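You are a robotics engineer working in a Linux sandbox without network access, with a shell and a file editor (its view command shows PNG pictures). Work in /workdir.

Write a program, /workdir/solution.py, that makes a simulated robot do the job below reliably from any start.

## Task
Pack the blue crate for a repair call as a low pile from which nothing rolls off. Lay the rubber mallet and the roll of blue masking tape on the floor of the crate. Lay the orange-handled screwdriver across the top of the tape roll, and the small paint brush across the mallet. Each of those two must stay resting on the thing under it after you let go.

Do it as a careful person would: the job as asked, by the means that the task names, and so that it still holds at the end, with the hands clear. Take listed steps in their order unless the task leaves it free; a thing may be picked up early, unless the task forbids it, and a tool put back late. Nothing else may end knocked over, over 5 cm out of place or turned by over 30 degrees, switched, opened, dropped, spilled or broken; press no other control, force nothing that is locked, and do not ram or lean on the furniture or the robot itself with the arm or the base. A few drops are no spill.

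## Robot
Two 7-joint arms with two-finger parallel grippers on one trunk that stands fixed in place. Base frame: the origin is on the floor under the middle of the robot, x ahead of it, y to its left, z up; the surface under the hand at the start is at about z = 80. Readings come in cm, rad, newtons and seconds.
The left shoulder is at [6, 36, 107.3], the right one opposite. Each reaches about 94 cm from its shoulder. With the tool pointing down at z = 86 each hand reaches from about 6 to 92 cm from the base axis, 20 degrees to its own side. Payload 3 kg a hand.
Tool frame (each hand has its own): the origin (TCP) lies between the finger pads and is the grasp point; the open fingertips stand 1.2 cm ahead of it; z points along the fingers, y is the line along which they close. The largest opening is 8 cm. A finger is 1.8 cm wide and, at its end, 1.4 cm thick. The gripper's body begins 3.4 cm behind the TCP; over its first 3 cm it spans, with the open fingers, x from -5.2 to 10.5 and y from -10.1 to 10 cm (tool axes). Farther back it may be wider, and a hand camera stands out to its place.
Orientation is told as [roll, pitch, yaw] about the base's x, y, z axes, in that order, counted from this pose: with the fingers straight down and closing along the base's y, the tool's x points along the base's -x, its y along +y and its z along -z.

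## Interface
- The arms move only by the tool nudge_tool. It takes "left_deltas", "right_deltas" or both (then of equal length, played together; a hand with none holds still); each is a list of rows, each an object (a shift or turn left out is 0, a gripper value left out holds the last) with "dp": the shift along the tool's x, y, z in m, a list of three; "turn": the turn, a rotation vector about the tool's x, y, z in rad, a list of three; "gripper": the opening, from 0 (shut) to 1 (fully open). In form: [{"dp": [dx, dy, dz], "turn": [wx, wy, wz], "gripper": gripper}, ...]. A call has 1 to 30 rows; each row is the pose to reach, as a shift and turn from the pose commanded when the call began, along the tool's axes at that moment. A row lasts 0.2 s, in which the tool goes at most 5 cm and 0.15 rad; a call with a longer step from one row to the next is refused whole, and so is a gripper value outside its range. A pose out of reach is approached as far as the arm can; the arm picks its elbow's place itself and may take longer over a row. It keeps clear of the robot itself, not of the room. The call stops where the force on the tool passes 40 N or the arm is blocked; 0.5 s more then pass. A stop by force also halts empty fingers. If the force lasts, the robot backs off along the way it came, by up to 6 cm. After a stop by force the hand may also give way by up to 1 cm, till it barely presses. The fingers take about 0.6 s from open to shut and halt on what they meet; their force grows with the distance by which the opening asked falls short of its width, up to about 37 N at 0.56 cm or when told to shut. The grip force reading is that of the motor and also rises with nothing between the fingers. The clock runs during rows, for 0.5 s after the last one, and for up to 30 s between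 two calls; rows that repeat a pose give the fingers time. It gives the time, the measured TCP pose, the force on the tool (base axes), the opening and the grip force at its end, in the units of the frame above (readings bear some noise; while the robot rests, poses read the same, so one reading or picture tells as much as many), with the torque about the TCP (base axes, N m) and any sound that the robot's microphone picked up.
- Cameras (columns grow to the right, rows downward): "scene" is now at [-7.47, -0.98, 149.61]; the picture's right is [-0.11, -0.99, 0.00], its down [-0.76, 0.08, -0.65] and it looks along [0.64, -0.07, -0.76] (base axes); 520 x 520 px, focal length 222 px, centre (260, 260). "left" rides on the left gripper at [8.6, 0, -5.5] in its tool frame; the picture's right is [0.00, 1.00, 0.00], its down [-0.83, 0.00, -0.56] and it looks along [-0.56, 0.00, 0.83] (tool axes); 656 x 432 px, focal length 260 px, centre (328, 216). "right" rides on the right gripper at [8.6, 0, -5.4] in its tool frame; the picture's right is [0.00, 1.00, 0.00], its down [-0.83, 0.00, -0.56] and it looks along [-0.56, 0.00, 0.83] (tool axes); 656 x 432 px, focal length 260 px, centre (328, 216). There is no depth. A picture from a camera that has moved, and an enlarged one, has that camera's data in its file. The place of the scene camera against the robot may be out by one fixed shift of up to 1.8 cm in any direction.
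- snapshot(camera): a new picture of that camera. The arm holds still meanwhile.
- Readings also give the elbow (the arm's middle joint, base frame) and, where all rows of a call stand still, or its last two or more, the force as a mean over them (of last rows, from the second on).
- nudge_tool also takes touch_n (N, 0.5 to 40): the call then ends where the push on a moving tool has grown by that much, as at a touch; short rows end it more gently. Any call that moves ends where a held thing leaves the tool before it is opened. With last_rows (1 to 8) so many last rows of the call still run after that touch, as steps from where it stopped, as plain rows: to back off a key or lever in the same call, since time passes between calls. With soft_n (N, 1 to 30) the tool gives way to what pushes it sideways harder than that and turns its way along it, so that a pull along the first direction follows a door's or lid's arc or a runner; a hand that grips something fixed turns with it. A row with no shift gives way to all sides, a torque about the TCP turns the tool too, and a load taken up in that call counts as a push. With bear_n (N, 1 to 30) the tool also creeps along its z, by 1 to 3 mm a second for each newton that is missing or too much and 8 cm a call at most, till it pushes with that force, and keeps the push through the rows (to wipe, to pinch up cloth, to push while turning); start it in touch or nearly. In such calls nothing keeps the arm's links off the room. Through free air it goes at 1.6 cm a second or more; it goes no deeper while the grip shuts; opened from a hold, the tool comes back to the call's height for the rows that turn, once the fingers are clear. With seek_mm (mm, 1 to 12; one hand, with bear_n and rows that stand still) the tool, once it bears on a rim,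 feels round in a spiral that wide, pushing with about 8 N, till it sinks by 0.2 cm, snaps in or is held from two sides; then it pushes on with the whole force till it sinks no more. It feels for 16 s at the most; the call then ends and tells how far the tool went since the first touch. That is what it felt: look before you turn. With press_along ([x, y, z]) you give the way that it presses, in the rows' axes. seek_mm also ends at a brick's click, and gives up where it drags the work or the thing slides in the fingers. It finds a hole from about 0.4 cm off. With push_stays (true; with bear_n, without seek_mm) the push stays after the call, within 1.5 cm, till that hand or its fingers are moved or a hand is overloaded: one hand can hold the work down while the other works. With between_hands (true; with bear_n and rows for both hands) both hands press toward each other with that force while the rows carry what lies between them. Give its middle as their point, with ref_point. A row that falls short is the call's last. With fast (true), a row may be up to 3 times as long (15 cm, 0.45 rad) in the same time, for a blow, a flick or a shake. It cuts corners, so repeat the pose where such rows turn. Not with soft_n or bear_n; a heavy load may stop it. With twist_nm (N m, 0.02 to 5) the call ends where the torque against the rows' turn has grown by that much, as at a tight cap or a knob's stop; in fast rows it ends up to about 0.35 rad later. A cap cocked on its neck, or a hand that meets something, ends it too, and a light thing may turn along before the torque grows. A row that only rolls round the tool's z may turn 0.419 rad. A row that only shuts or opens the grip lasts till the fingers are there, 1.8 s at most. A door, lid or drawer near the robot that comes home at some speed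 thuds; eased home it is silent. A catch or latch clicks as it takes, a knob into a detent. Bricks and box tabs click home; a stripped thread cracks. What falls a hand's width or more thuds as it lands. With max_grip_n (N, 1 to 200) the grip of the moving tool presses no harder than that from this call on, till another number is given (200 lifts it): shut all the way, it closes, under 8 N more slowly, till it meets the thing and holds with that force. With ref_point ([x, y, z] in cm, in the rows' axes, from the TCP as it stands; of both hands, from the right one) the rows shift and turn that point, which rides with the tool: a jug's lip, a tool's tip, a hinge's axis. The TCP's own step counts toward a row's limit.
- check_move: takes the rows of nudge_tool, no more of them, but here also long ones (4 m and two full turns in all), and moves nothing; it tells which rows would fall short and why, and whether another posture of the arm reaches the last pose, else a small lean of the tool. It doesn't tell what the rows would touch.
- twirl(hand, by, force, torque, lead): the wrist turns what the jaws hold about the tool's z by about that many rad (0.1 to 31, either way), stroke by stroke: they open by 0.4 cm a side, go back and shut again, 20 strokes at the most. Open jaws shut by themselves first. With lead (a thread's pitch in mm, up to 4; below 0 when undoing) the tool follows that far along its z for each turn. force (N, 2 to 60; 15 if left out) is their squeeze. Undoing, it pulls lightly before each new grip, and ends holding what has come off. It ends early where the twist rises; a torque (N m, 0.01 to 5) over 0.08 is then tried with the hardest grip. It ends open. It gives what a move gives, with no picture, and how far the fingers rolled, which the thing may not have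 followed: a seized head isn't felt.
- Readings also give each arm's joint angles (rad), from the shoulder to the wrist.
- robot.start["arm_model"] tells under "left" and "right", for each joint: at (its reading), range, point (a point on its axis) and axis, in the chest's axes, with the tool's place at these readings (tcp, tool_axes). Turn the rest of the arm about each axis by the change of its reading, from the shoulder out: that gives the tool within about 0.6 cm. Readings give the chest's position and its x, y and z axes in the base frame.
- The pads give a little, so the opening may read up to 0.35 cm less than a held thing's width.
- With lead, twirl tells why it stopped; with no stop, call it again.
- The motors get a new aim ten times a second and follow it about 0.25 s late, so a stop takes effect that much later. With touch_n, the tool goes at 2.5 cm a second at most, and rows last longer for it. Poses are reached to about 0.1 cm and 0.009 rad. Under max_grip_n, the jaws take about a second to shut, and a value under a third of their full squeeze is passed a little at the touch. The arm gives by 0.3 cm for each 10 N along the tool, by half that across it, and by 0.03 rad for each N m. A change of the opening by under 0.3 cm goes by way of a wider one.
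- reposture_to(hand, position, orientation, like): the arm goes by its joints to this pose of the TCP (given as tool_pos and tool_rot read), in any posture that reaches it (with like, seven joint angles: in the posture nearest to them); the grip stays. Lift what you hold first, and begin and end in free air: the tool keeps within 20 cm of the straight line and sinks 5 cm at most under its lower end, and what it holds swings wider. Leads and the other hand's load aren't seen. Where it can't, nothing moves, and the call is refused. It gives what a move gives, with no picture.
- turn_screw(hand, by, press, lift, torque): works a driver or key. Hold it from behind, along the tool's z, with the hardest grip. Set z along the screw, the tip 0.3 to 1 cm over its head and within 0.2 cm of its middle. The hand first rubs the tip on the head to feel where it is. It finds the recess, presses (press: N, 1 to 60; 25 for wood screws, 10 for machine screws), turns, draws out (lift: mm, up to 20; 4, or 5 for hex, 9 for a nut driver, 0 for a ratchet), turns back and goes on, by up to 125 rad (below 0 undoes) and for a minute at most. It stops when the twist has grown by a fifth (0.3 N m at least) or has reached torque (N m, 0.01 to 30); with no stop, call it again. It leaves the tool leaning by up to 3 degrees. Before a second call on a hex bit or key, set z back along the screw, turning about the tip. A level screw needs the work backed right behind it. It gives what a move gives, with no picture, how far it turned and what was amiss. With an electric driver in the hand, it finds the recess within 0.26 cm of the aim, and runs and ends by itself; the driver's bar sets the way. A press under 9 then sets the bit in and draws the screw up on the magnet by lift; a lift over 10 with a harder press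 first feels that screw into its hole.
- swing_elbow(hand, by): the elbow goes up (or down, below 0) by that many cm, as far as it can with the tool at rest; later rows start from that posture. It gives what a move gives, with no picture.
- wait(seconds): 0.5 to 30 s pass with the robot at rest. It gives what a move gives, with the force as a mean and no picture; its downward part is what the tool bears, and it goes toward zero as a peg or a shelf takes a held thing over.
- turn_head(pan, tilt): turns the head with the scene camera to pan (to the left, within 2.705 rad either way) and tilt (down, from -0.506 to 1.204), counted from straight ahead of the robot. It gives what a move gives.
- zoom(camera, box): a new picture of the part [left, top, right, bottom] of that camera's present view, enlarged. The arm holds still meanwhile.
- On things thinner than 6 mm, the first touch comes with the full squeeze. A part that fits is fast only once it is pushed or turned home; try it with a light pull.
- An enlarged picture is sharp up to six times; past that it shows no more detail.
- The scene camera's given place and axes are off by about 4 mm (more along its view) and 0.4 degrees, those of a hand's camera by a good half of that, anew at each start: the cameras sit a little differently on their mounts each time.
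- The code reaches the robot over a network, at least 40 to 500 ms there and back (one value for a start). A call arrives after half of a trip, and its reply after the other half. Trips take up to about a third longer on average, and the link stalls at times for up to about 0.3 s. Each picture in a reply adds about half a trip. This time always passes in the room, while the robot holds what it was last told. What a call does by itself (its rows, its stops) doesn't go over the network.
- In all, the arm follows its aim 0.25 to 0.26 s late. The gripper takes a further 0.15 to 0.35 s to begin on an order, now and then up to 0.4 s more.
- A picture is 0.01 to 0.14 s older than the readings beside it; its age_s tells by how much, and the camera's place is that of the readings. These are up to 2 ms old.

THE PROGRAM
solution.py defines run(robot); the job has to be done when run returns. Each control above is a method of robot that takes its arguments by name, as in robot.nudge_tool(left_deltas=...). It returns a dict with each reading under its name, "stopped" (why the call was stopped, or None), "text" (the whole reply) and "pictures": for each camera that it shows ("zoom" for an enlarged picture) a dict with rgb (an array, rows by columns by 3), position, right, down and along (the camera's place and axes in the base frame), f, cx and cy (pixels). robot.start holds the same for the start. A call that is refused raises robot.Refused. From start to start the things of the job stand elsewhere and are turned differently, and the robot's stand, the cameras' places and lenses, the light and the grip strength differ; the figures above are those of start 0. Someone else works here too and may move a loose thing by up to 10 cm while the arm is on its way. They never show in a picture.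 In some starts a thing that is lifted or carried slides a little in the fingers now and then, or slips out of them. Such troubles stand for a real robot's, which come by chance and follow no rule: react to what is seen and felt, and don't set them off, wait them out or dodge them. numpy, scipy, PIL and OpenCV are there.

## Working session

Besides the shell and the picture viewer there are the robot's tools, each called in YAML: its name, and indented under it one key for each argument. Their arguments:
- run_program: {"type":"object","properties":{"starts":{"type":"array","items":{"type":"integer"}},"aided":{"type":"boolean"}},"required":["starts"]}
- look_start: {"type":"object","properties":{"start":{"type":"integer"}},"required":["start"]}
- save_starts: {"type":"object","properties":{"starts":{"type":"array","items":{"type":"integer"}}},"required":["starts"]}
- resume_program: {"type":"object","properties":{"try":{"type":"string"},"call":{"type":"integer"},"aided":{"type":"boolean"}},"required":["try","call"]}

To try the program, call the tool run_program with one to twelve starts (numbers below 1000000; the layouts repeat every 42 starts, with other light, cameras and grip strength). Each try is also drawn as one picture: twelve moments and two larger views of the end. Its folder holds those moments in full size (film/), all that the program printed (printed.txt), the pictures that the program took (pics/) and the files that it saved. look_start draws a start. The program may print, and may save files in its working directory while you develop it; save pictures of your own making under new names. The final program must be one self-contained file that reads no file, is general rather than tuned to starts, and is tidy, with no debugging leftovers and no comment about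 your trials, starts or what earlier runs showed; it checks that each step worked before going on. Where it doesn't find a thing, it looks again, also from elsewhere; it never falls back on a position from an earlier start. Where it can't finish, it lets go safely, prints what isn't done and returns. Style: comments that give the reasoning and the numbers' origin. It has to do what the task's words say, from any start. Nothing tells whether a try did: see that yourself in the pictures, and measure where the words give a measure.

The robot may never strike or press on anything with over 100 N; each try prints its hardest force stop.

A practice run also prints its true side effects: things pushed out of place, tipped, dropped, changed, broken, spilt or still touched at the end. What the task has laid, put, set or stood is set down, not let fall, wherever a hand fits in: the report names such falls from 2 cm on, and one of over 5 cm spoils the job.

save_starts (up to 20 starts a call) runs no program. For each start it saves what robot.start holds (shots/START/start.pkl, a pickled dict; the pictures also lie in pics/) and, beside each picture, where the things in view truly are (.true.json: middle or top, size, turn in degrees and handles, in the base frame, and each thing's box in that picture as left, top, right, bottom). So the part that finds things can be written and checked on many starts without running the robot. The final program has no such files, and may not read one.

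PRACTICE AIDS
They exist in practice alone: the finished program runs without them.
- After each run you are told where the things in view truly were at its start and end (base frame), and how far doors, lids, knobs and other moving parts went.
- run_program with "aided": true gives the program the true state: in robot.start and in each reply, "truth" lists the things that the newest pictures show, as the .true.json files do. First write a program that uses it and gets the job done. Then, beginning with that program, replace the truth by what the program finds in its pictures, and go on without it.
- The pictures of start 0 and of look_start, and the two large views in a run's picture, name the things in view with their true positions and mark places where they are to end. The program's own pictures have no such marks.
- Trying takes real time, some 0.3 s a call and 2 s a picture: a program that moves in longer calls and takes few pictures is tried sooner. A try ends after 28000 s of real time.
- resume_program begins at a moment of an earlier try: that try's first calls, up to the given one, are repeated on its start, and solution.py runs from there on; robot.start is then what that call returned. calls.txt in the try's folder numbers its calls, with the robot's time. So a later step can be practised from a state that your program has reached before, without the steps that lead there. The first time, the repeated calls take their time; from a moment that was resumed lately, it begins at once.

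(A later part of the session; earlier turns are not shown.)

```bash
cd /workdir/dev; ls; wc -l p*.py; cat p1_geom.py
```

```text
base.py
build.sh
data.py
drop.py
e1.py
e2.py
e3.py
e4.py
e5.py
e6.py
e7.py
e8.py
e9.py
ed.py
hook.py
layout.py
m.png
m_scene.png
mont.py
o.png
p1_geom.py
p2_vision.py
p3_plan.py
p4_job.py
rp.py
sol.py
summ.py
t1.py
t10.py
t11.py
t12.py
t13.py
t14.py
t2.py
t3.py
t4.py
t5.py
t6.py
t7.py
t8.py
t9.py
util.py
viz.py
  238 p1_geom.py
  308 p2_vision.py
  540 p3_plan.py
  581 p4_job.py
 1667 total
"""Pack the crate: mallet and tape on its floor, screwdriver across the tape, brush across the mallet.

Lengths are in cm and angles in rad; a pose is a 4 x 4 matrix. Everything is found with the hand
cameras by fitting the things' shapes to the colours seen. Every carry is planned against the
arm's reach and the room, felt for with the wrist, and checked in a picture afterwards.
"""
import copy
import itertools
from collections import namedtuple

import cv2
import numpy as np
from scipy import ndimage
from scipy.spatial.transform import Rotation

# ------------------------------------------------------------------------------------ geometry

TABLE_Z = 80.0
FLOOR_Z = 80.6                          # the crate's floor
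RIM_Z = 95.0                            # the crate measures 40 x 30 x 15
RIM_OUTER = np.array([19.65, 14.75])    # half sizes of the rim's light top face, as pictured
RIM_INNER = np.array([18.7, 13.8])
DOWN = np.diag([-1.0, 1.0, -1.0, 1.0])  # the tool's axes at zero roll, pitch and yaw


def pose(x=0.0, y=0.0, z=0.0, yaw=0.0, pitch=0.0, roll=0.0):
    """One pose, or a stack of them if the arguments are arrays. Pitch lowers the +x end."""
    x, y, z, yaw, pitch, roll = np.broadcast_arrays(x, y, z, yaw, pitch, roll)
    out = np.tile(np.eye(4), (x.size, 1, 1))
    out[:, :3, :3] = Rotation.from_euler('xyz', np.c_[roll.ravel(), pitch.ravel(), yaw.ravel()]).as_matrix()
    out[:, :3, 3] = np.c_[x.ravel(), y.ravel(), z.ravel()]
    return out.reshape(x.shape + (4, 4))


def combos(*values):
    """All combinations of the values, as one array for each argument."""
    return [v.ravel() for v in np.meshgrid(*values, indexing='ij')]


def inverse(frame):
    return np.linalg.inv(frame)


def apply(frame, points):
    """Points (M, 3) given in the frame, or in each of a stack of frames, in the outer frame."""
    return np.asarray(points, float) @ np.swapaxes(frame[..., :3, :3], -1, -2) + frame[..., None, :3, 3]


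def shifted(frame, shift):
    out = frame.copy()
    out[..., :3, 3] += shift
    return out


def raised(frame, height):
    return shifted(frame, (0, 0, height))


def unit(v):
    return v / np.maximum(np.linalg.norm(v, axis=-1, keepdims=True), 1e-9)


def wrap(angle):
    return (angle + np.pi) % (2 * np.pi) - np.pi


def yaw_of(frame):
    return np.arctan2(frame[..., 1, 0], frame[..., 0, 0])


def pitch_of(frame):
    return -np.arcsin(np.clip(frame[..., 2, 0], -1, 1))


def tilt_of(frame):
    return np.arccos(np.clip(np.abs(frame[..., 2, 2]), 0, 1))


def gap(a, b):
    """Level distance between two poses."""
    return np.linalg.norm(a[..., :2, 3] - b[..., :2, 3], axis=-1)


def angle_between(a, b):
    return np.arccos(np.clip((np.sum(a[..., :3, :3] * b[..., :3, :3], axis=(-1, -2)) - 1) / 2, -1, 1))


def blend(a, b, shares):
    """Poses on the straight way from a to b."""
    out = np.tile(a, (len(shares), 1, 1))
    turn = Rotation.from_matrix(a[:3, :3].T @ b[:3, :3]).as_rotvec()
    out[:, :3, :3] = a[:3, :3] @ Rotation.from_rotvec(np.outer(shares, turn)).as_matrix()
    return shifted(out, np.outer(shares, b[:3, 3] - a[:3, 3]))


def corners(xs, ys, zs):
    return np.array(list(itertools.product(xs, ys, zs)), float)


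# -------------------------------------------------------------------------------------- things

# BACK is the blue of table and crate, SOLID any other colour, SHINY whatever bare metal may mirror.
BACK, DARK, PALE, YELLOW, ORANGE, SOLID, SHINY, ANY = range(8)


def rod(*stations, half_thickness=None):
    """Corner points of a convex piece along x from (x, half width) pairs; round unless flattened."""
    angles = np.arange(16) * np.pi / 8
    return np.array([(x, w * np.cos(a), (half_thickness or w) * np.sin(a)) for x, w in stations for a in angles])


def disc(radius, z):
    angles = np.arange(36) * np.pi / 18
    return np.c_[radius * np.cos(angles), radius * np.sin(angles), np.full(36, z)]


class Thing:
    """A thing of the job: its shape and colours, measured in enlarged pictures, and where it is.

    Its frame sits on its long axis at half its length, with x toward the head, tip or bristles.
    """
    name = ''
    pieces = ()        # (colour, corner points) of convex pieces
    key = 0.0          # x of a boldly coloured spot on the axis, from which a search starts
    height = 0.0       # of the frame over a flat surface that the thing lies on
    pitch = 0.0        # with which it lies there
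    balance = 0.0      # x of its centre of mass
    bars = ()          # its plan as round-ended bars: (one end, other end, radius, top)
    bulky = 0          # so many of the first bars are in the way even of the hand that holds it
    holds = ()         # (x, y, z, yaw of the hand, width, cost); no cost: fit for dragging only
    rolls = (0.0,)     # sideways leans of the hand with which it can be held
    tips = (0.0, -0.5, 0.5, -1.0, 1.0)  # rolls at which it may come to lie against something
    same = pose()[None]  # turns that leave it as it is
    slide = 1.5        # how far it is taken to slide in the fingers, if a picture says so
    spots = ()         # (x, y, top, half width) where a fingertip may stroke it
    rub = 0.0, 4.0     # x of the middle of its friction on the table, and how widely that is spread
    foot = None        # x and radius of the end on which it stands if it falls across the rim
    stroke_n = 4.0     # press with which the pads' friction drags it
    touch_n = 3.0      # push that tells that it is down

    def __init__(self):
        self.pose = None
        self.support = None  # the thing that it is to rest on
        centres = [np.linspace(a, b, int(np.hypot(*np.subtract(a, b)) / 1.5) + 2) for a, b, _, _ in self.bars]
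        self.balls = np.pad(np.concatenate(centres), ((0, 0), (0, 1)))
        self.radii = np.concatenate([np.full(len(c), bar[2]) for c, bar in zip(centres, self.bars)])

    def lying(self, x, y, yaw, surface=TABLE_Z):
        return pose(x, y, surface + self.height, yaw, self.pitch)

    def tipped(self, where):
        """The pose, and the same rolled up against something to either side, its lowest point staying."""
        poses = where @ pose(roll=self.tips)
        lowest = apply(poses, np.concatenate([piece for _, piece in self.pieces]))[..., 2].min(1)
        return shifted(poses, np.outer(lowest[0] - lowest, (0, 0, 1)))

    def heading(self, where):
        return yaw_of(where)

    def moved_from(self, before):
        """The level shift and turn that lead from an earlier pose to the present one."""
        return (pose(*self.pose[:2, 3], 0, self.heading(self.pose))
                @ inverse(pose(*before[:2, 3], 0, self.heading(before))))

    def astray(self, where):
        """The farthest that any part of it lies from where this pose would have it."""
        points = apply(where, self.balls)
        return np.linalg.norm(apply(self.moved_from(where), points) - points, axis=1).max()


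class Mallet(Thing):
    name = 'mallet'
    pieces = ((DARK, rod((-5.05, 2.5), (-4.6, 2.8), (0, 2.9), (4.6, 2.8), (5.05, 2.5))[:, [1, 0, 2]] + [13.1, 0, 0]),
              *((colour, rod(*stations) * [1, 1, 0.8]) for colour, *stations in (  # the handle is oval
                  (YELLOW, (-2.8, 1.2), (10.25, 1.2)),
                  (YELLOW, (-6.4, 1.35), (-4.0, 1.42), (-2.8, 1.2)),
                  (DARK, (-15.0, 1.6), (-6.4, 1.4)),
                  (ANY, (-15.95, 1.2), (-15.0, 1.6)))))
    key, height, pitch, balance = 3.0, 2.1, -0.06, 8.6
    bars = (((11.7, -3.8), (11.7, 3.8), 1.5, 2.6), ((14.5, -3.8), (14.5, 3.8), 1.5, 2.6),
            ((-14.5, 0), (-4, 0), 1.5, 1.3), ((-2.5, 0), (10, 0), 1.4, 1.0))
    bulky = 2
    # It is held by the shaft next to the head, near its centre of mass, best with the camera
    # over the handle. Beside a wall it can still be dragged by the head.
    holds = ((7.5, 0, 0.3, 0, 2.4, 0.0), (6.2, 0, 0.3, 0, 2.4, 0.7), (7.5, 0, 0.3, np.pi, 2.4, 1.5), (6.2, 0, 0.3, np.pi, 2.4, 2.0),
             *((13.1, y, 0.5, yaw, 5.7, None) for y in (-3.2, 3.2) for yaw in (-np.pi / 2, np.pi / 2)))
    rolls = (-0.24, -0.12, 0.0, 0.12, 0.24)
    slide = 0.1  # the fingers hide its head, so a picture cannot tell
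    spots = (7.5, 0, 1.0, 1.2), (0, 0, 1.0, 1.2), (-9, 0, 1.2, 1.5), (-13.5, 0, 1.3, 1.6)
    rub, stroke_n = (8.6, 7.0), 10.0
    foot = 13.1, 2.9


class Tape(Thing):
    name = 'tape'
    # The tape is as blue as the table, so only the top of its card core is looked for.
    pieces = ((ANY, disc(3.8, 1.3)), (SOLID, disc(4.15, 1.25)))
    key, height = 3.97, 1.25
    bars = (((0, 0), (0, 0), 5.6, 1.25),)
    holds = ((0, 4.7, 0.3, 0, 1.8, 0.0), (0, 4.7, 0.3, np.pi, 1.8, 0.0))  # too wide to span: pinched by its wall
    same = pose(yaw=np.arange(24) * np.pi / 12)
    spots = tuple((x, y, 1.25, 0.9) for x, y, _ in disc(4.7, 0)[::3])

    def heading(self, where):
        return 0.0


class Screwdriver(Thing):
    name = 'screwdriver'
    pieces = ((ORANGE, rod((-10.2, 0.6), (-9.7, 1.3), (-8.6, 1.65))),
              (DARK, rod((-8.6, 1.65), (-6.0, 1.7), (-2.4, 1.25))),
              (ORANGE, rod((-2.4, 1.25), (-0.6, 1.3), (0.0, 0.9))),
              (SOLID, rod((0.0, 0.3), (9.5, 0.3), (10.2, 0.1))))
    key, height, pitch, balance = -5.5, 1.3, 0.04, -2.2
    bars = (((-8.6, 0), (-1.5, 0), 1.7, 1.7), ((0, 0), (10, 0), 0.3, 0.3))
    holds = tuple((x, 0, z, yaw, width, cost) for yaw in (0, np.pi) for x, z, width, cost in (
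        (-5.0, 0.4, 3.2, 0.0), (-7.0, 0.4, 3.3, 1.5), (-1.3, 0.3, 2.6, 1.5),
        *((x, 0.3, 0.55, cost) for x in (1.8, 4.5, 7.5) for cost in (None, 3.0 + x / 2))))
    tips, same = (0.0,), pose(roll=np.linspace(-0.16, 0.16, 5))
    spots = (-4.5, 0, 1.55, 1.6), (-7.0, 0, 1.6, 1.7), (3.5, 0, 0.3, 0.3), (7.0, 0, 0.3, 0.3)
    rub = -5.0, 4.0
    foot = -8.6, 1.6


class Brush(Thing):
    name = 'brush'
    pieces = ((PALE, rod((-7.7, 0.25), (-7.2, 0.78), (-5.8, 1.04), (-2.2, 0.72), half_thickness=0.45)),
              (PALE, rod((-2.2, 0.68), (-0.1, 1.42), (1.25, 1.68), half_thickness=0.45)),
              (SHINY, rod((1.25, 1.72), (3.9, 1.72), half_thickness=0.55)),
              (DARK, rod((3.9, 1.7), (7.6, 1.8), half_thickness=0.5)))
    key, height, balance = 5.7, 0.6, 0.48  # on the mallet it stays level within 0.3 cm of this
    bars = (((-6.7, 0), (0, 0), 1.0, 0.6), ((1.0, 0), (6.3, 0), 1.85, 0.6))
    holds = tuple((x, 0, 0.85, yaw, width, cost) for yaw in (0, np.pi)
                  for x, width, cost in ((2.5, 3.5, 0.0), (-5.2, 2.0, 3.0)))
    spots = (0.5, 0, 0.5, 1.6), (2.5, 0, 0.6, 1.7), (-5.2, 0, 0.45, 1.0), (5.5, 0, 0.5, 1.8)
    touch_n = 1.5
```

```bash
cd /workdir/dev; cat p3_plan.py
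```

```text
# ------------------------------------------------------------------------------------ planning

HOVER_Z = 99.5      # TCP height at which a held thing is clear of the rim
RELEASE = 1.6       # by so much the fingers open to let go
IMPOSSIBLE = 1000.0  # cost of what cannot be done; an easy move costs about 0 to 3
LONGEST_SPAN = 71.3  # shoulder to wrist; the stretched arm measures 71.9
LEAST_BEND = 0.17    # forearm to tool; with less the wrist nears its singular, straight pose
TWIST_RANGE = (-3.648, 2.077)  # of the last joint

# The hand as balls (x, y, z, radius) in the tool's frame: body, side box, camera, last link, knob.
HAND = np.array([(x, y, z, 0) for x, z in ((-2.1, -3.5), (2.1, -3.5), (-2.6, -9), (2.6, -9)) for y in np.linspace(-9.8, 9.8, 7)]
                + [(x, y, -6, 0) for x in (-2.6, 2.6) for y in (-10.1, 10.1)]
                + [(x, y, z, 0) for x, z in ((-5.2, -4.9), (-5.2, -8.8), (8.7, -5.3), (10.6, -6.4), (9.5, -8.5)) for y in (-1.6, 1.6)]
                + [(6, 0, -8, 1.5), (0, 0, -14, 4.7), (0, 0, -20.7, 5.2), (0, -7.5, -13, 2), (0, 7.5, -13, 2)])


def finger_points(opening):
    """Points in the tool's frame, for each opening: the eight corners of the fingertips, four of the
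    knuckles, and three on the way along which the fingers shut."""
    tip, knuckle = corners((-0.9, 0.9), (0, 1.4), (1.2,)), corners((-1.0, 1.0), (2.0,), (-1.0,))
    points = np.r_[tip, tip * [1, -1, 1], knuckle, knuckle * [1, -1, 1], [(0, 0, 1.2)] * 3]
    sides = np.repeat([1, -1, 1, -1, 0.5, 0, -0.5], [4, 4, 2, 2, 1, 1, 1])[:, None] * [0, 0.5, 0]
    return points + np.asarray(opening)[..., None, None] * sides


def posture(side, tools):
    """The arm (side: 1 left, -1 right) at these tool poses, elbow up, from its link lengths.

    Returns shoulder-to-wrist span, the wrist's bend and twist, and balls that cover the forearm.
    """
    shoulder = np.array([6.0, 36.0 * side, 107.3])
    across, along = tools[..., :3, 0], tools[..., :3, 2]
    flange = tools[..., :3, 3] - 20.7 * along
    forearm = unit(flange - shoulder)
    for _ in range(5):  # the wrist sits 8.8 cm beside the tool's axis, toward the forearm
        inward = unit(np.sum(forearm * along, -1, keepdims=True) * along - forearm)
        wrist = flange + 8.8 * inward
        span = np.linalg.norm(wrist - shoulder, axis=-1, keepdims=True)
        line = (wrist - shoulder) / span
        up = unit([0, 0, 1] - line[..., 2:] * line)
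        drop = np.arccos(np.clip((span ** 2 + 39.28 ** 2 - 32.66 ** 2) / (2 * 39.28 * span), -1, 1)) + 0.211
        forearm = np.cos(drop) * line - np.sin(drop) * up
    bend = np.arcsin(np.clip(-np.sum(along * (np.sin(drop) * line + np.cos(drop) * up), -1), -1, 1))
    twist = side * np.arctan2(np.sum(np.cross(across, inward) * along, -1), np.sum(across * inward, -1))
    middle = np.mean(TWIST_RANGE)
    inner = side * np.cross(inward, along)  # the wrist's housing stands out to this side
    balls = np.stack([wrist - back * forearm + out * inner for back, out in ((0, 0), (0, 8), (9, 8), (18, 4), (28, 0))], -2)
    return span[..., 0], bend, middle + wrap(twist - middle), balls, np.array([5.5, 5.3, 4.0, 5.5, 6.5])


def strain(value, least, easy):
    """A cost that is 0 from `easy` on, 1 at `least` and impossible beyond."""
    x = np.maximum(0, (easy - value) / (easy - least))
    return np.where(x > 1, IMPOSSIBLE * x, x * x)


def prism_distance(level, above):
    """Distance to an upright prism from the level distance to its outline and the height over its top."""
    return np.hypot(np.maximum(level, 0), np.maximum(above, 0)) + np.minimum(np.maximum(level, above), 0)


def bar_distance(points, bar):
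    a, b, radius, _ = bar
    dx, dy = points[..., 0] - a[0], points[..., 1] - a[1]
    ux, uy = b[:2] - a[:2]
    t = np.clip((dx * ux + dy * uy) / (ux * ux + uy * uy + 1e-9), 0, 1)
    return np.hypot(dx - t * ux, dy - t * uy) - radius


def bars_at(bars, where):
    """A thing's bars in the base frame."""
    out = []
    for a, b, radius, top in bars:
        a, b = apply(where, [(*a, 0), (*b, 0)])
        out.append((a, b, radius, max(a[2], b[2]) + top))
    return out


def apart(thing, other):
    """Level clearance between two things."""
    points = apply(thing.pose, thing.balls)
    return min((bar_distance(points, bar) - thing.radii).min() for bar in bars_at(other.bars, other.pose))


def hover_over(tools):
    out = tools.copy()
    out[..., 2, 3] = np.maximum(out[..., 2, 3], HOVER_Z)
    return out


def cheapest(costs, *arrays):
    """Along the second axis: the least cost and what belongs to it in each array."""
    at = np.arange(len(costs)), costs.argmin(1)
    return [a[at] for a in (costs, *arrays)]


class Grasps:
    """The ways to hold a thing: the tool's pose in its frame, the width gripped, and a cost."""

    def __init__(self, thing):
        hold, pitch, roll = combos(np.arange(len(thing.holds)), np.linspace(-0.84, 0.84, 15), thing.rolls)
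        x, y, z, yaw, self.width, cost = np.array(thing.holds, float)[hold].T
        # Most things lie a little aslant; taking that out lets a plain grasp be upright.
        self.tool = pose(x, y, z, pitch=-thing.pitch) @ pose(yaw=yaw, pitch=pitch, roll=roll) @ DOWN
        self.firm = ~np.isnan(cost)
        self.plain = np.isin(np.round(np.abs(pitch), 2), (0.0, 0.36)) & (roll == 0)
        self.cost = np.where(self.firm, cost, 2.0) + 3 * pitch ** 2 + 12 * roll ** 2
        body = apply(self.tool, HAND[:, :3])  # leaning far, it would meet the thing itself
        free = [prism_distance(bar_distance(body, bar), body[..., 2] - bar[3]) for bar in bars_at(thing.bars, pose())]
        self.cost += strain((np.min(free, 0) - HAND[:, 3]).min(-1), 0.0, 1.0)


class Room:
    """What is known of table, pile, crate and things, and what it costs to work among them."""

    def __init__(self):
        self.things = self.mallet, self.tape, self.screwdriver, self.brush = Mallet(), Tape(), Screwdriver(), Brush()
        self.screwdriver.support, self.brush.support = self.tape, self.mallet
        self.grasps = {thing: Grasps(thing) for thing in self.things}
        self.crate = None
        self.near = self.right = self.left = self.pile_end = None
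        self.pile_front = np.inf
        self.failures = []  # tool poses at which something went wrong

    def in_crate(self, points):
        return (np.abs(apply(inverse(self.crate), points)[..., :2]) < RIM_INNER).all(-1)

    def holds(self, thing):
        return thing.pose is not None and self.in_crate(thing.pose[None, :3, 3])[0]

    def surface(self, where):
        return np.where(self.in_crate(where[..., None, :3, 3])[..., 0], FLOOR_Z, TABLE_Z)

    def lies_flat(self, thing, where):
        return where[2, 3] < self.surface(where) + thing.height + 1.0 and tilt_of(where) < 0.17

    def rest(self, thing, where, others):
        """How the thing would rest at this place and heading: with its centre of mass as low as the
        surface and those of the others that lie flat there allow."""
        surface = self.surface(where)
        flat = thing.lying(*where[:2, 3], yaw_of(where), surface)
        points, ground = apply(flat, thing.balls), np.zeros(len(thing.balls))
        for other in others:
            if self.lies_flat(other, other.pose):
                for bar in bars_at(other.bars, other.pose):
                    ground = np.maximum(ground, (bar_distance(points, bar) < -0.3) * (bar[3] - 0.3 - surface))
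        slopes = np.linspace(-0.6, 0.6, 25)
        lifts = (ground + np.outer(slopes, thing.balls[:, 0] - thing.balance)).max(1)
        k = np.argmin(lifts + 1.5 * np.abs(slopes))  # within 1.5 cm of balance it is taken to lie level
        return raised(flat, lifts[k]) @ pose(thing.balance, pitch=slopes[k]) @ pose(-thing.balance)

    def wall_distance(self, points, inside):
        """Distance to the crate for points (N, M, 3) that belong inside or outside it (N)."""
        uv = np.abs(apply(inverse(self.crate), points)[..., :2])
        outer = prism_distance(uv[..., 0] - 20.0, uv[..., 1] - 15.0)
        level = np.where(inside[..., None], (RIM_INNER - uv).min(-1), outer)
        return prism_distance(level, points[..., 2] - RIM_Z)

    def pile_distance(self, points):
        return prism_distance(self.pile_front - points[..., 0], self.pile_end - points[..., 1])

    def known(self, but):
        return [thing for thing in self.things if thing is not but and thing.pose is not None]

    def others(self, thing):
        """Bars of all that is in the way of work on this thing: its support is not, but for its bulk."""
        return [bar for other in self.known(but=thing)
                for bar in bars_at(other.bars[:other.bulky] if other is thing.support and self.holds(other) else other.bars, other.pose)]

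    def clearance(self, side, tools, opening, bars):
        """How near forearm, hand and fingers come to crate, pile, table and the bars, at each tool pose."""
        balls, radii = posture(side, tools)[3:]
        body = np.concatenate([balls, apply(tools, HAND[:, :3])], -2)
        points = np.concatenate([body, apply(tools, finger_points(opening))], -2)
        free = np.minimum(self.wall_distance(points, self.in_crate(tools[:, :3, 3])), self.pile_distance(points))
        for bar in bars:  # loose things are seen from close by and give way, so they may come nearer
            free = np.minimum(free, prism_distance(bar_distance(points, bar), points[..., 2] - bar[3]) + 0.4)
        of_body, of_fingers = np.split(free, [body.shape[1]], axis=1)
        of_body = np.minimum(of_body, body[..., 2] - self.surface(tools)[:, None]) - np.r_[radii, HAND[:, 3]]
        return np.minimum(of_body.min(1), of_fingers.min(1))

    def hand_cost(self, side, tools, opening, bars, slack=0.0):
        """Cost of coming straight down to these tool poses: reach, wrist limits and clearance.

        With a slack of 1 the limits keep almost no margin for error.
        """
        span, bend, twist = (np.array(pair) for pair in zip(posture(side, tools)[:3], posture(side, hover_over(tools))[:3]))
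        twist_left = np.minimum(twist.min(0) - TWIST_RANGE[0], TWIST_RANGE[1] - twist.max(0))
        cost = (strain(-span.max(0), -LONGEST_SPAN - 0.45 * slack, -69.0)
                + strain(bend.min(0), LEAST_BEND - 0.05 * slack, 0.45)
                + strain(twist_left, 0.2 - 0.1 * slack, 0.6))
        for failure in self.failures:  # so that the next try differs
            cost += 2.0 * (gap(tools, failure) < 1.5) * (1 + (angle_between(tools, failure) < 0.2))
        some = cost < IMPOSSIBLE  # clearance is dear to compute
        free = self.clearance(side, tools[some], np.broadcast_to(opening, some.shape)[some], bars)
        cost[some] += 3 * strain(free, 0.8 - 0.6 * slack, 2.5)
        return cost

    def free_space(self, thing, poses, bars, thin=0.0):
        """Level clearance of the thing at these poses from crate, pile, the bars and the table's edge.

        Its parts with a radius under `thin` are left out.
        """
        points = apply(poses, thing.balls)
        inside = self.in_crate(poses[..., None, :3, 3])[..., 0]
        free = np.minimum(self.wall_distance(points, inside), self.pile_distance(points))
        for bar in bars:
            free = np.minimum(free, bar_distance(points, bar))
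        x, y = points[..., 0], points[..., 1]
        edge = np.minimum(x - self.near, np.minimum(y - self.right, self.left - y))
        free = np.where(inside[..., None], free, np.minimum(free, edge + 1.0))
        return (free - thing.radii)[..., thing.radii > thin].min(-1)

    def picks(self, side, thing, where, which):
        """The best pick for each chosen grasp (and pose of the thing, if there are several).

        Returns cost, tool pose, opening, and the thing's pose once the fingers have shut.
        """
        grasps = self.grasps[thing]
        width = grasps.width[which, None, None]
        frames = (where[..., None, :, :] @ thing.same)[..., None, :, :]
        tools = frames @ grasps.tool[which, None, None]
        # Beside a wall the open hand may come down off centre; shutting then draws the thing over.
        aside = np.array([0.0, -1.0, 1.0])
        draw = (aside * (3.3 - width / 2))[..., None] * tools[..., :3, 1]
        tools, frames = (shifted(np.broadcast_to(f, draw.shape[:3] + (4, 4)), draw) for f in (tools, frames))
        opening = np.broadcast_to(np.where(aside == 0, np.minimum(width + 2.6, 8.0), 8.0), draw.shape[:3])
        # A leaning hand is drawn back until its lowest fingertip clears the surface.
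        lowest = apply(tools, finger_points(opening)[..., :8, :])[..., 2].min(-1)
        back = np.maximum(0, self.surface(tools) + 0.25 - lowest) / -tools[..., 2, 2]
        tools = shifted(tools, -back[..., None] * tools[..., :3, 2])
        bars = self.others(thing) + (bars_at(thing.bars[:thing.bulky], where) if where.ndim == 2 else [])
        cost = np.empty(draw.shape[:3])
        for firm in (True, False):  # a hold for dragging may be on the bulk itself
            rows = grasps.firm[which] == firm
            cost[rows] = self.hand_cost(side, tools[rows], opening[rows], bars if firm else self.others(thing))
        cost += 3 * strain(-back, -0.7, 0.0) + 3 * np.abs(aside) + 2 * tilt_of(tools) ** 2
        return cheapest(*(a.reshape(len(a), -1, *a.shape[3:]) for a in (cost, tools, opening, frames)))

    def places(self, side, thing, goals, goal_costs, held, width, slack=0.0, now=None):
        """The best set-down for each hold (the tool in the thing's frame): cost, tool pose, thing's pose.

        `now` is a tool pose to stay near.
        """
        frames = goals[:, None] @ thing.same
        tools = frames @ held[:, None, None]
        cost = self.hand_cost(side, tools, np.reshape(width + RELEASE, (-1, 1, 1)), self.others(thing), slack)
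        cost += goal_costs[:, None] + 2 * tilt_of(tools) ** 2
        if thing is self.screwdriver:  # leaning sideways, a fingertip would come down before the handle
            cost += strain(-np.abs(tools[..., 2, 1]), -0.1, 0.0)
        if now is not None:
            cost += 3 * angle_between(tools, now) + 0.3 * gap(tools, now)
        return cheapest(*(a.reshape(len(a), -1, *a.shape[3:]) for a in (cost, tools, np.broadcast_to(frames, tools.shape))))

    def spots(self, spacing, margin):
        """Points on the table and the crate's floor, up to `margin` from the table's edge, short of the pile."""
        x, y = combos(np.arange(self.near + margin, self.pile_front + 8, spacing),
                      np.arange(self.right + margin, self.left - margin, spacing))
        points = np.c_[x, y, 0 * x]
        points[:, 2] = np.where(self.in_crate(points), FLOOR_Z, TABLE_Z)
        return points[self.pile_distance(points) > 0]

    def stops(self, thing, avoiding=None):
        """Free poses in which the thing could be put down for a while; if it is to make way for
        another, on the table and a hand's width from that."""
        spots = self.spots(4.0, 3.0)
< truncated lines 267-274 >
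        """The highest point on the table, but for the pile. A mallet that leans on the crate stands up to z = 108."""
        tops = [bar[3] for other in self.known(but=held) for bar in bars_at(other.bars, other.pose)]
        return max(tops + [108.0 if self.mallet.pose is None else RIM_Z])

    def free_path(self, side, start, end, load, ceiling):
        """Tool poses from start to end, above the ceiling and off the pile, for the hand and its load (balls)."""
        turns = Rotation.from_matrix((np.array([start, end]) @ DOWN)[:, :3, :3])
        headings = 2 * np.arctan2(*turns.as_quat()[:, 2:].T)
        leans = (Rotation.from_rotvec(np.outer(-headings, (0, 0, 1))) * turns).as_rotvec()
        # Turn the way round that keeps the last joint within its range.
        shoulder = np.array([6.0, 36.0 * side])
        bearings = [np.arctan2(*(tool[:2, 3] - shoulder)[::-1]) for tool in (start, end)]
        turn = side * np.diff(posture(side, np.array([start, end]))[2])[0] + bearings[1] - bearings[0]
        turn += wrap(headings[1] - headings[0] - turn)
        share = np.linspace(0, 1, int(max(gap(start, end) / 3, abs(turn) / 0.1)) + 2)
        position = start[:3, 3] + np.outer(share, end[:3, 3] - start[:3, 3])
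        lean = leans[0] + np.outer(share, leans[1] - leans[0])
        balls = np.r_[HAND, np.pad(finger_points(8.0), ((0, 0), (0, 1))), load]
        for _ in range(40):
            tools = pose(*position.T, headings[0] + share * turn)
            tools[:, :3, :3] = tools[:, :3, :3] @ Rotation.from_rotvec(lean).as_matrix()
            tools = tools @ DOWN
            span, bend = posture(side, tools)[:2]
            points = apply(tools, balls[:, :3])
            position[:, 2] += np.maximum(0, ceiling + 3.0 - (points[..., 2] - balls[:, 3]).min(1))
            position[:, 0] -= np.maximum(0, (points[..., 0] + balls[:, 3]).max(1) + 3.0 - self.pile_front)
            position[:, :2] -= unit(position[:, :2] - shoulder) * np.maximum(0, span - LONGEST_SPAN)[:, None]
            lean *= 1 - 0.5 * np.clip(LEAST_BEND + 0.03 - bend, 0, 0.2)[:, None]
        return tools


def floor_plan(room, mirror):
    """Where mallet and tape go. The mallet lies 21 degrees off the long walls, head near one end, and
    the tape in the corner left free: that keeps about 2 cm round all four things and the hand."""
    u, v = mirror
    yaw = np.arctan2(v * np.sin(0.37), -u * np.cos(0.37))
    return (room.crate @ room.mallet.lying(-0.4 * u, -4.0 * v, yaw, 0.0),
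            room.crate @ room.tape.lying(8.0 * u, 2.5 * v, 0.0, 0.0))


BRUSH_RISE = 1.38  # from the shaft's axis to that of the brush on it


def brush_goals(mallet):
    """The brush square across the shaft, either way round, and a cost that favours the mallet's middle."""
    x, yaw = combos(np.arange(-1.0, 5.1, 1.0), (-np.pi / 2, np.pi / 2))
    return mallet @ pose(x, 0, BRUSH_RISE, yaw) @ pose(-Brush.balance), 0.08 * x ** 2


def screwdriver_goals(tape):
    """The screwdriver over the tape's middle in any direction. With that middle under x = -3 its handle
    beds in the near side of the ring and its shaft on the far side, tip 4 degrees down."""
    yaw = np.arange(48) * np.pi / 24
    return pose(*tape[:2, 3], FLOOR_Z + 2.5 + 1.15, yaw, 0.07) @ pose(3.0), np.zeros(len(yaw))


def goals_for(room, thing, mallet, tape):
    """Poses in which the thing may end, and their costs, with mallet and tape at these poses."""
    if thing.support is None:
        return (mallet if thing is room.mallet else tape)[None], np.zeros(1)
    mallet_bars, tape_bars = bars_at(room.mallet.bars, mallet), bars_at(room.tape.bars, tape)
    goals, costs = brush_goals(mallet)
    bars = tape_bars + mallet_bars[:room.mallet.bulky]
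    if thing is room.brush and room.holds(room.screwdriver):
        bars += bars_at(room.screwdriver.bars, room.screwdriver.pose)
    costs = costs + 4 * strain(room.free_space(room.brush, goals, bars), 0.3, 2.0)
    if thing is room.screwdriver:  # it must leave room for the brush
        brushes = np.argsort(costs)[:4]
        bars = mallet_bars + [bar for k in brushes for bar in bars_at(room.brush.bars, goals[k])]
        goals, costs = screwdriver_goals(tape)
        costs = costs + 4 * strain(room.free_space(thing, goals, bars), 0.3, 2.0)
    keep = costs <= max(costs.min(), IMPOSSIBLE - 1)
    return goals[keep], costs[keep]


# A carry ends in the crate or, with a stop, somewhere from where that can be done. A stroke has no grasp.
Carry = namedtuple('Carry', 'cost side tool opening gripped width firm stop')
Stroke = namedtuple('Stroke', 'cost side start end result')
SIDES = (1, -1)


def plan_carry(room, thing, goals, goal_costs):
    """The cheapest way to take the thing straight to one of the goals, and the cost of placing alone."""
    grasps = room.grasps[thing]
    firm = np.flatnonzero(grasps.firm)
    plans, placing = [], np.inf
    for side in SIDES:
        pick, tools, openings, frames = room.picks(side, thing, thing.pose, firm)
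        place = room.places(side, thing, goals, goal_costs, grasps.tool[firm], grasps.width[firm])[0] + grasps.cost[firm]
        k = np.argmin(pick + place)
        plans.append(Carry(pick[k] + place[k], side, tools[k], openings[k], frames[k], grasps.width[firm[k]], True, None))
        placing = min(placing, place.min())
    return min(plans, key=lambda plan: plan.cost), placing


def plan_stopover(room, thing, goals, goal_costs, stops, inside_cost=0.0):
    """The cheapest way to lift or drag the thing to a stop from which either arm can take it on, or None."""
    grasps = room.grasps[thing]
    firm = np.flatnonzero(grasps.firm)
    onward = np.full(len(stops), np.inf)
    for side in SIDES:
        place = room.places(side, thing, goals, goal_costs, grasps.tool[firm], grasps.width[firm])[0]
        place = np.minimum(place, 12.0) + grasps.cost[firm]  # what blocks the goal now may be gone by then
        for k in np.argsort(place)[:3] if len(stops) else ():
            onward = np.minimum(onward, place[k] + room.picks(side, thing, stops, np.full(len(stops), firm[k]))[0])
    turns = np.abs(wrap(yaw_of(stops) - yaw_of(thing.pose)))
    onward = 2 * onward + 0.04 * gap(stops, thing.pose) + 0.4 * turns  # doubled, as a stop is for making it easy
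    onward += inside_cost * (room.surface(stops) > TABLE_Z)
    stops, turns, onward = (a[onward < IMPOSSIBLE] for a in (stops, turns, onward))
    plans, others = [], room.others(thing)
    for side in SIDES if len(stops) else ():
        pick, tools, openings, frames = room.picks(side, thing, thing.pose, np.arange(len(grasps.cost)))
        pick += grasps.cost
        order = np.argsort(pick)[:np.sum(pick < IMPOSSIBLE)]
        for k in (*order[grasps.firm[order]][:12], *order[~grasps.firm[order]][:8]):
            held = inverse(frames[k]) @ tools[k]
            carry = Carry(pick[k], side, tools[k], openings[k], frames[k], grasps.width[k], grasps.firm[k], None)
            if grasps.firm[k]:
                cost, _, stop = room.places(side, thing, stops, onward, held[None], grasps.width[k])
                plans.append(carry._replace(cost=pick[k] + cost[0], stop=stop[0]))
                continue
            # A drag needs a free straight way, for the thing and for the hand.
            ends = stops @ inverse(thing.lying(*thing.pose[:2, 3], yaw_of(thing.pose), room.surface(thing.pose))) @ frames[k]
            cost = onward + room.hand_cost(side, ends @ held, openings[k], others) + strain(-turns, -0.6, 0.0)
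            for j in np.argsort(cost)[:8]:
                way = blend(frames[k], ends[j], np.linspace(0, 1, 12))
                if cost[j] < IMPOSSIBLE and is_free(room, thing, way, others) and room.hand_cost(side, way @ held, grasps.width[k], others).max() < IMPOSSIBLE:
                    plans.append(carry._replace(cost=pick[k] + cost[j], stop=ends[j]))
                    break
    return min(plans, key=lambda plan: plan.cost, default=None)


def is_free(room, thing, way, bars, thin=0.0):
    """Whether the thing can slide through these poses: never tighter than 1 cm, or than at first."""
    free = room.free_space(thing, way, bars, thin)
    return free.min() > min(1.0, free[0] - 0.2)


def awkwardness(room, side, thing, poses):
    """By how many cm the best plain grasp lacks reach or room, for each pose of the thing."""
    grasps = room.grasps[thing]
    plain = (thing.same[::3, None] if thing is room.tape else np.eye(4)) @ grasps.tool[grasps.plain]
    tools = poses[:, None] @ plain.reshape(-1, 4, 4)
    width, cost = (np.resize(a[grasps.plain], tools.shape[:2]).ravel() for a in (grasps.width, grasps.cost))
    free = room.clearance(side, tools.reshape(-1, 4, 4), width + 2.6, room.others(thing))
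    lack = np.maximum(0, posture(side, hover_over(tools))[0].ravel() - 68.0) + np.maximum(0, 2.0 - free) + 0.5 * cost
    return lack.reshape(len(poses), -1).min(1)


def pushed(thing, where, spots, shifts, spread):
    """The poses through which the thing goes as each of these spots of it is pushed by its shift.

    It yields by sliding and turning, in the shares that the spread of its friction sets.
    """
    way = [np.tile(where, (len(spots), 1, 1))]
    for _ in range(4):
        middle = apply(way[-1], [(thing.rub[0], 0, 0)])[:, 0]
        lever = (apply(way[-1], spots[:, None])[:, 0] - middle) * [1, 1, 0]
        turn = np.cross(lever, shifts / 4) / (spread ** 2 + (lever ** 2).sum(1))[:, None]
        way.append(pose(*(middle + shifts / 4 - np.cross(turn, lever)).T, turn[:, 2]) @ pose(*-middle.T) @ way[-1])
    return np.stack(way, 1)


def stroking_hands():
    """Poses of the shut hand at the start and end of a stroke, lowest point at the origin, and their costs.

    It may lean any way, and straighten up as it goes.
    """
    yaw, toward, lean, ease = combos(np.arange(16) * np.pi / 8, np.arange(16) * np.pi / 8, np.linspace(0, 0.84, 8), (1.0, 0.7))
    hands = [pose(yaw=toward, pitch=-angle) @ pose(yaw=yaw - toward) @ DOWN for angle in (lean, lean * ease)]
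    for hand in hands:
        tip = np.c_[np.clip(-hand[:, 2, :2] / 0.2, -1, 1) * [0.9, 1.4], np.full(len(hand), 1.2)]
        hand[:, :3, 3] = -np.einsum('nij,nj->ni', hand[:, :3, :3], tip)
    return *hands, 2 * lean ** 2 + (1 - ease)


def plan_stroke(room, thing):
    """The cheapest stroke of the shut fingertips that brings the thing nearer or off a wall, or None.

    Set on the table behind the thing they rake it along surely; on top of it they need friction.
    """
    side = 1 if thing.pose[1, 3] > 0 else -1
    index, turn, length, on_top = combos(np.arange(len(thing.spots)), np.arange(16) * np.pi / 8, (3.8, 7.0), (False, True))
    x, y, top, half = np.array(thing.spots)[index].T
    across = np.abs(np.sin(turn)) if thing is not room.tape else (x * np.cos(turn) + y * np.sin(turn) > 4.6) * 1.0
    spread = np.full(len(index), thing.rub[1])
    fit = (across > 0.67) | on_top & (thing is not room.tape)
    if thing is room.screwdriver:  # its rubber sticks to the table: from the top it only rolls, onto its next flat
        fit &= ~on_top | (across > 0.99) & (length < 4.0) & (half > 1.0)
        spread[on_top] = np.inf
    surface, bearing = room.surface(thing.pose), yaw_of(thing.pose) + turn
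    direction = np.c_[np.cos(bearing), np.sin(bearing), 0 * bearing]
    flat = thing.lying(*thing.pose[:2, 3], yaw_of(thing.pose), surface)
    ways = pushed(thing, flat, np.c_[x, y, top], direction * length[:, None], spread)
    others = room.others(thing)
    free = [k for k in np.flatnonzero(fit) if is_free(room, thing, ways[k], others, thin=0.5)]
    lack = awkwardness(room, side, thing, np.r_[ways[free, -1], thing.pose[None]])
    prices = 0.7 * lack[:-1] + (on_top * (3.0 - across))[free]
    starts, ends, hand_costs = stroking_hands()
    best = Stroke(IMPOSSIBLE, *[None] * 4)
    for price, after, k in sorted(zip(prices, lack, free)):
        if price >= best.cost or after > lack[-1] - 0.4:
            continue
        behind = 0.2 + 0.7 * across[k] if on_top[k] else (half[k] + 1.9) / across[k]
        spot = apply(thing.pose, [(x[k], y[k], 0)])[0] - behind * direction[k]
        spot[2] = spot[2] + top[k] - 0.3 if on_top[k] else surface + 0.4
        tools = shifted(starts, spot), shifted(ends, spot + (length[k] + behind / 2) * direction[k])
        cost = price + hand_costs + room.hand_cost(side, tools[0], 0.0, others + bars_at(thing.bars[:thing.bulky], thing.pose), 0.8)
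        some = np.argsort(cost)[:300]
        cost = cost[some] + room.hand_cost(side, tools[1][some], 0.0, others, 0.8)
        if cost.min() < best.cost:
            best = Stroke(cost.min(), side, *(tool[some[cost.argmin()]] for tool in tools), ways[k, -1])
    return best if best.cost < IMPOSSIBLE else None


def plan_move(room, thing, goals, goal_costs, ready=True):
    """The next move for this thing, or None: the plain carry if it is easy, else the cheapest of all ways.

    Unless the pile is ready for it, it is only taken out of the crate.
    """
    best = plan_carry(room, thing, goals, goal_costs)[0] if ready else None
    planners = ((lambda: plan_stopover(room, thing, goals, goal_costs, room.stops(thing), 0.0 if ready else 10.0), 3.0),
                (lambda: plan_stroke(room, thing), 10.0))
    for planner, surcharge in planners:  # for the further moves that must follow
        if cost_of(best) > max(9.0, surcharge + 3.0):
            plan = planner()
            if cost_of(plan) + surcharge < cost_of(best):
                best = plan._replace(cost=plan.cost + surcharge)
    return best if cost_of(best) < IMPOSSIBLE else None


def cost_of(plan):
    return IMPOSSIBLE if plan is None else min(plan.cost, IMPOSSIBLE)


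def blocker(room, thing, plan, replan):
    """The nearest neighbour, if the thing would be much easier to get at without its neighbours."""
    near = {other: other.pose for other in room.known(but=thing) if apart(thing, other) < 12.0}
    if cost_of(plan) < 20.0 or not near:
        return None
    nearest = min(near, key=lambda other: apart(thing, other))
    for other in near:
        other.pose = None
    unhindered = cost_of(replan())
    for other, where in near.items():
        other.pose = where
    return nearest if unhindered + 12.0 < cost_of(plan) else None


def best_mirror(room):
    """Of the floor plan's four mirror images, the one that is easiest to fill."""
    found = [thing.pose for thing in room.things]
    totals = {}
    for mirror in itertools.product((-1, 1), repeat=2):
        floor = floor_plan(room, mirror)
        totals[mirror] = 0.0
        for thing in room.things:
            goals, costs = goals_for(room, thing, *floor)
            direct, placing = plan_carry(room, thing, goals, costs)
            totals[mirror] += min(direct.cost, 8.0 + placing) + placing
            thing.pose = goals[np.argmin(costs)]
        for thing, where in zip(room.things, found):
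            thing.pose = where
    return min(totals, key=totals.get)
```

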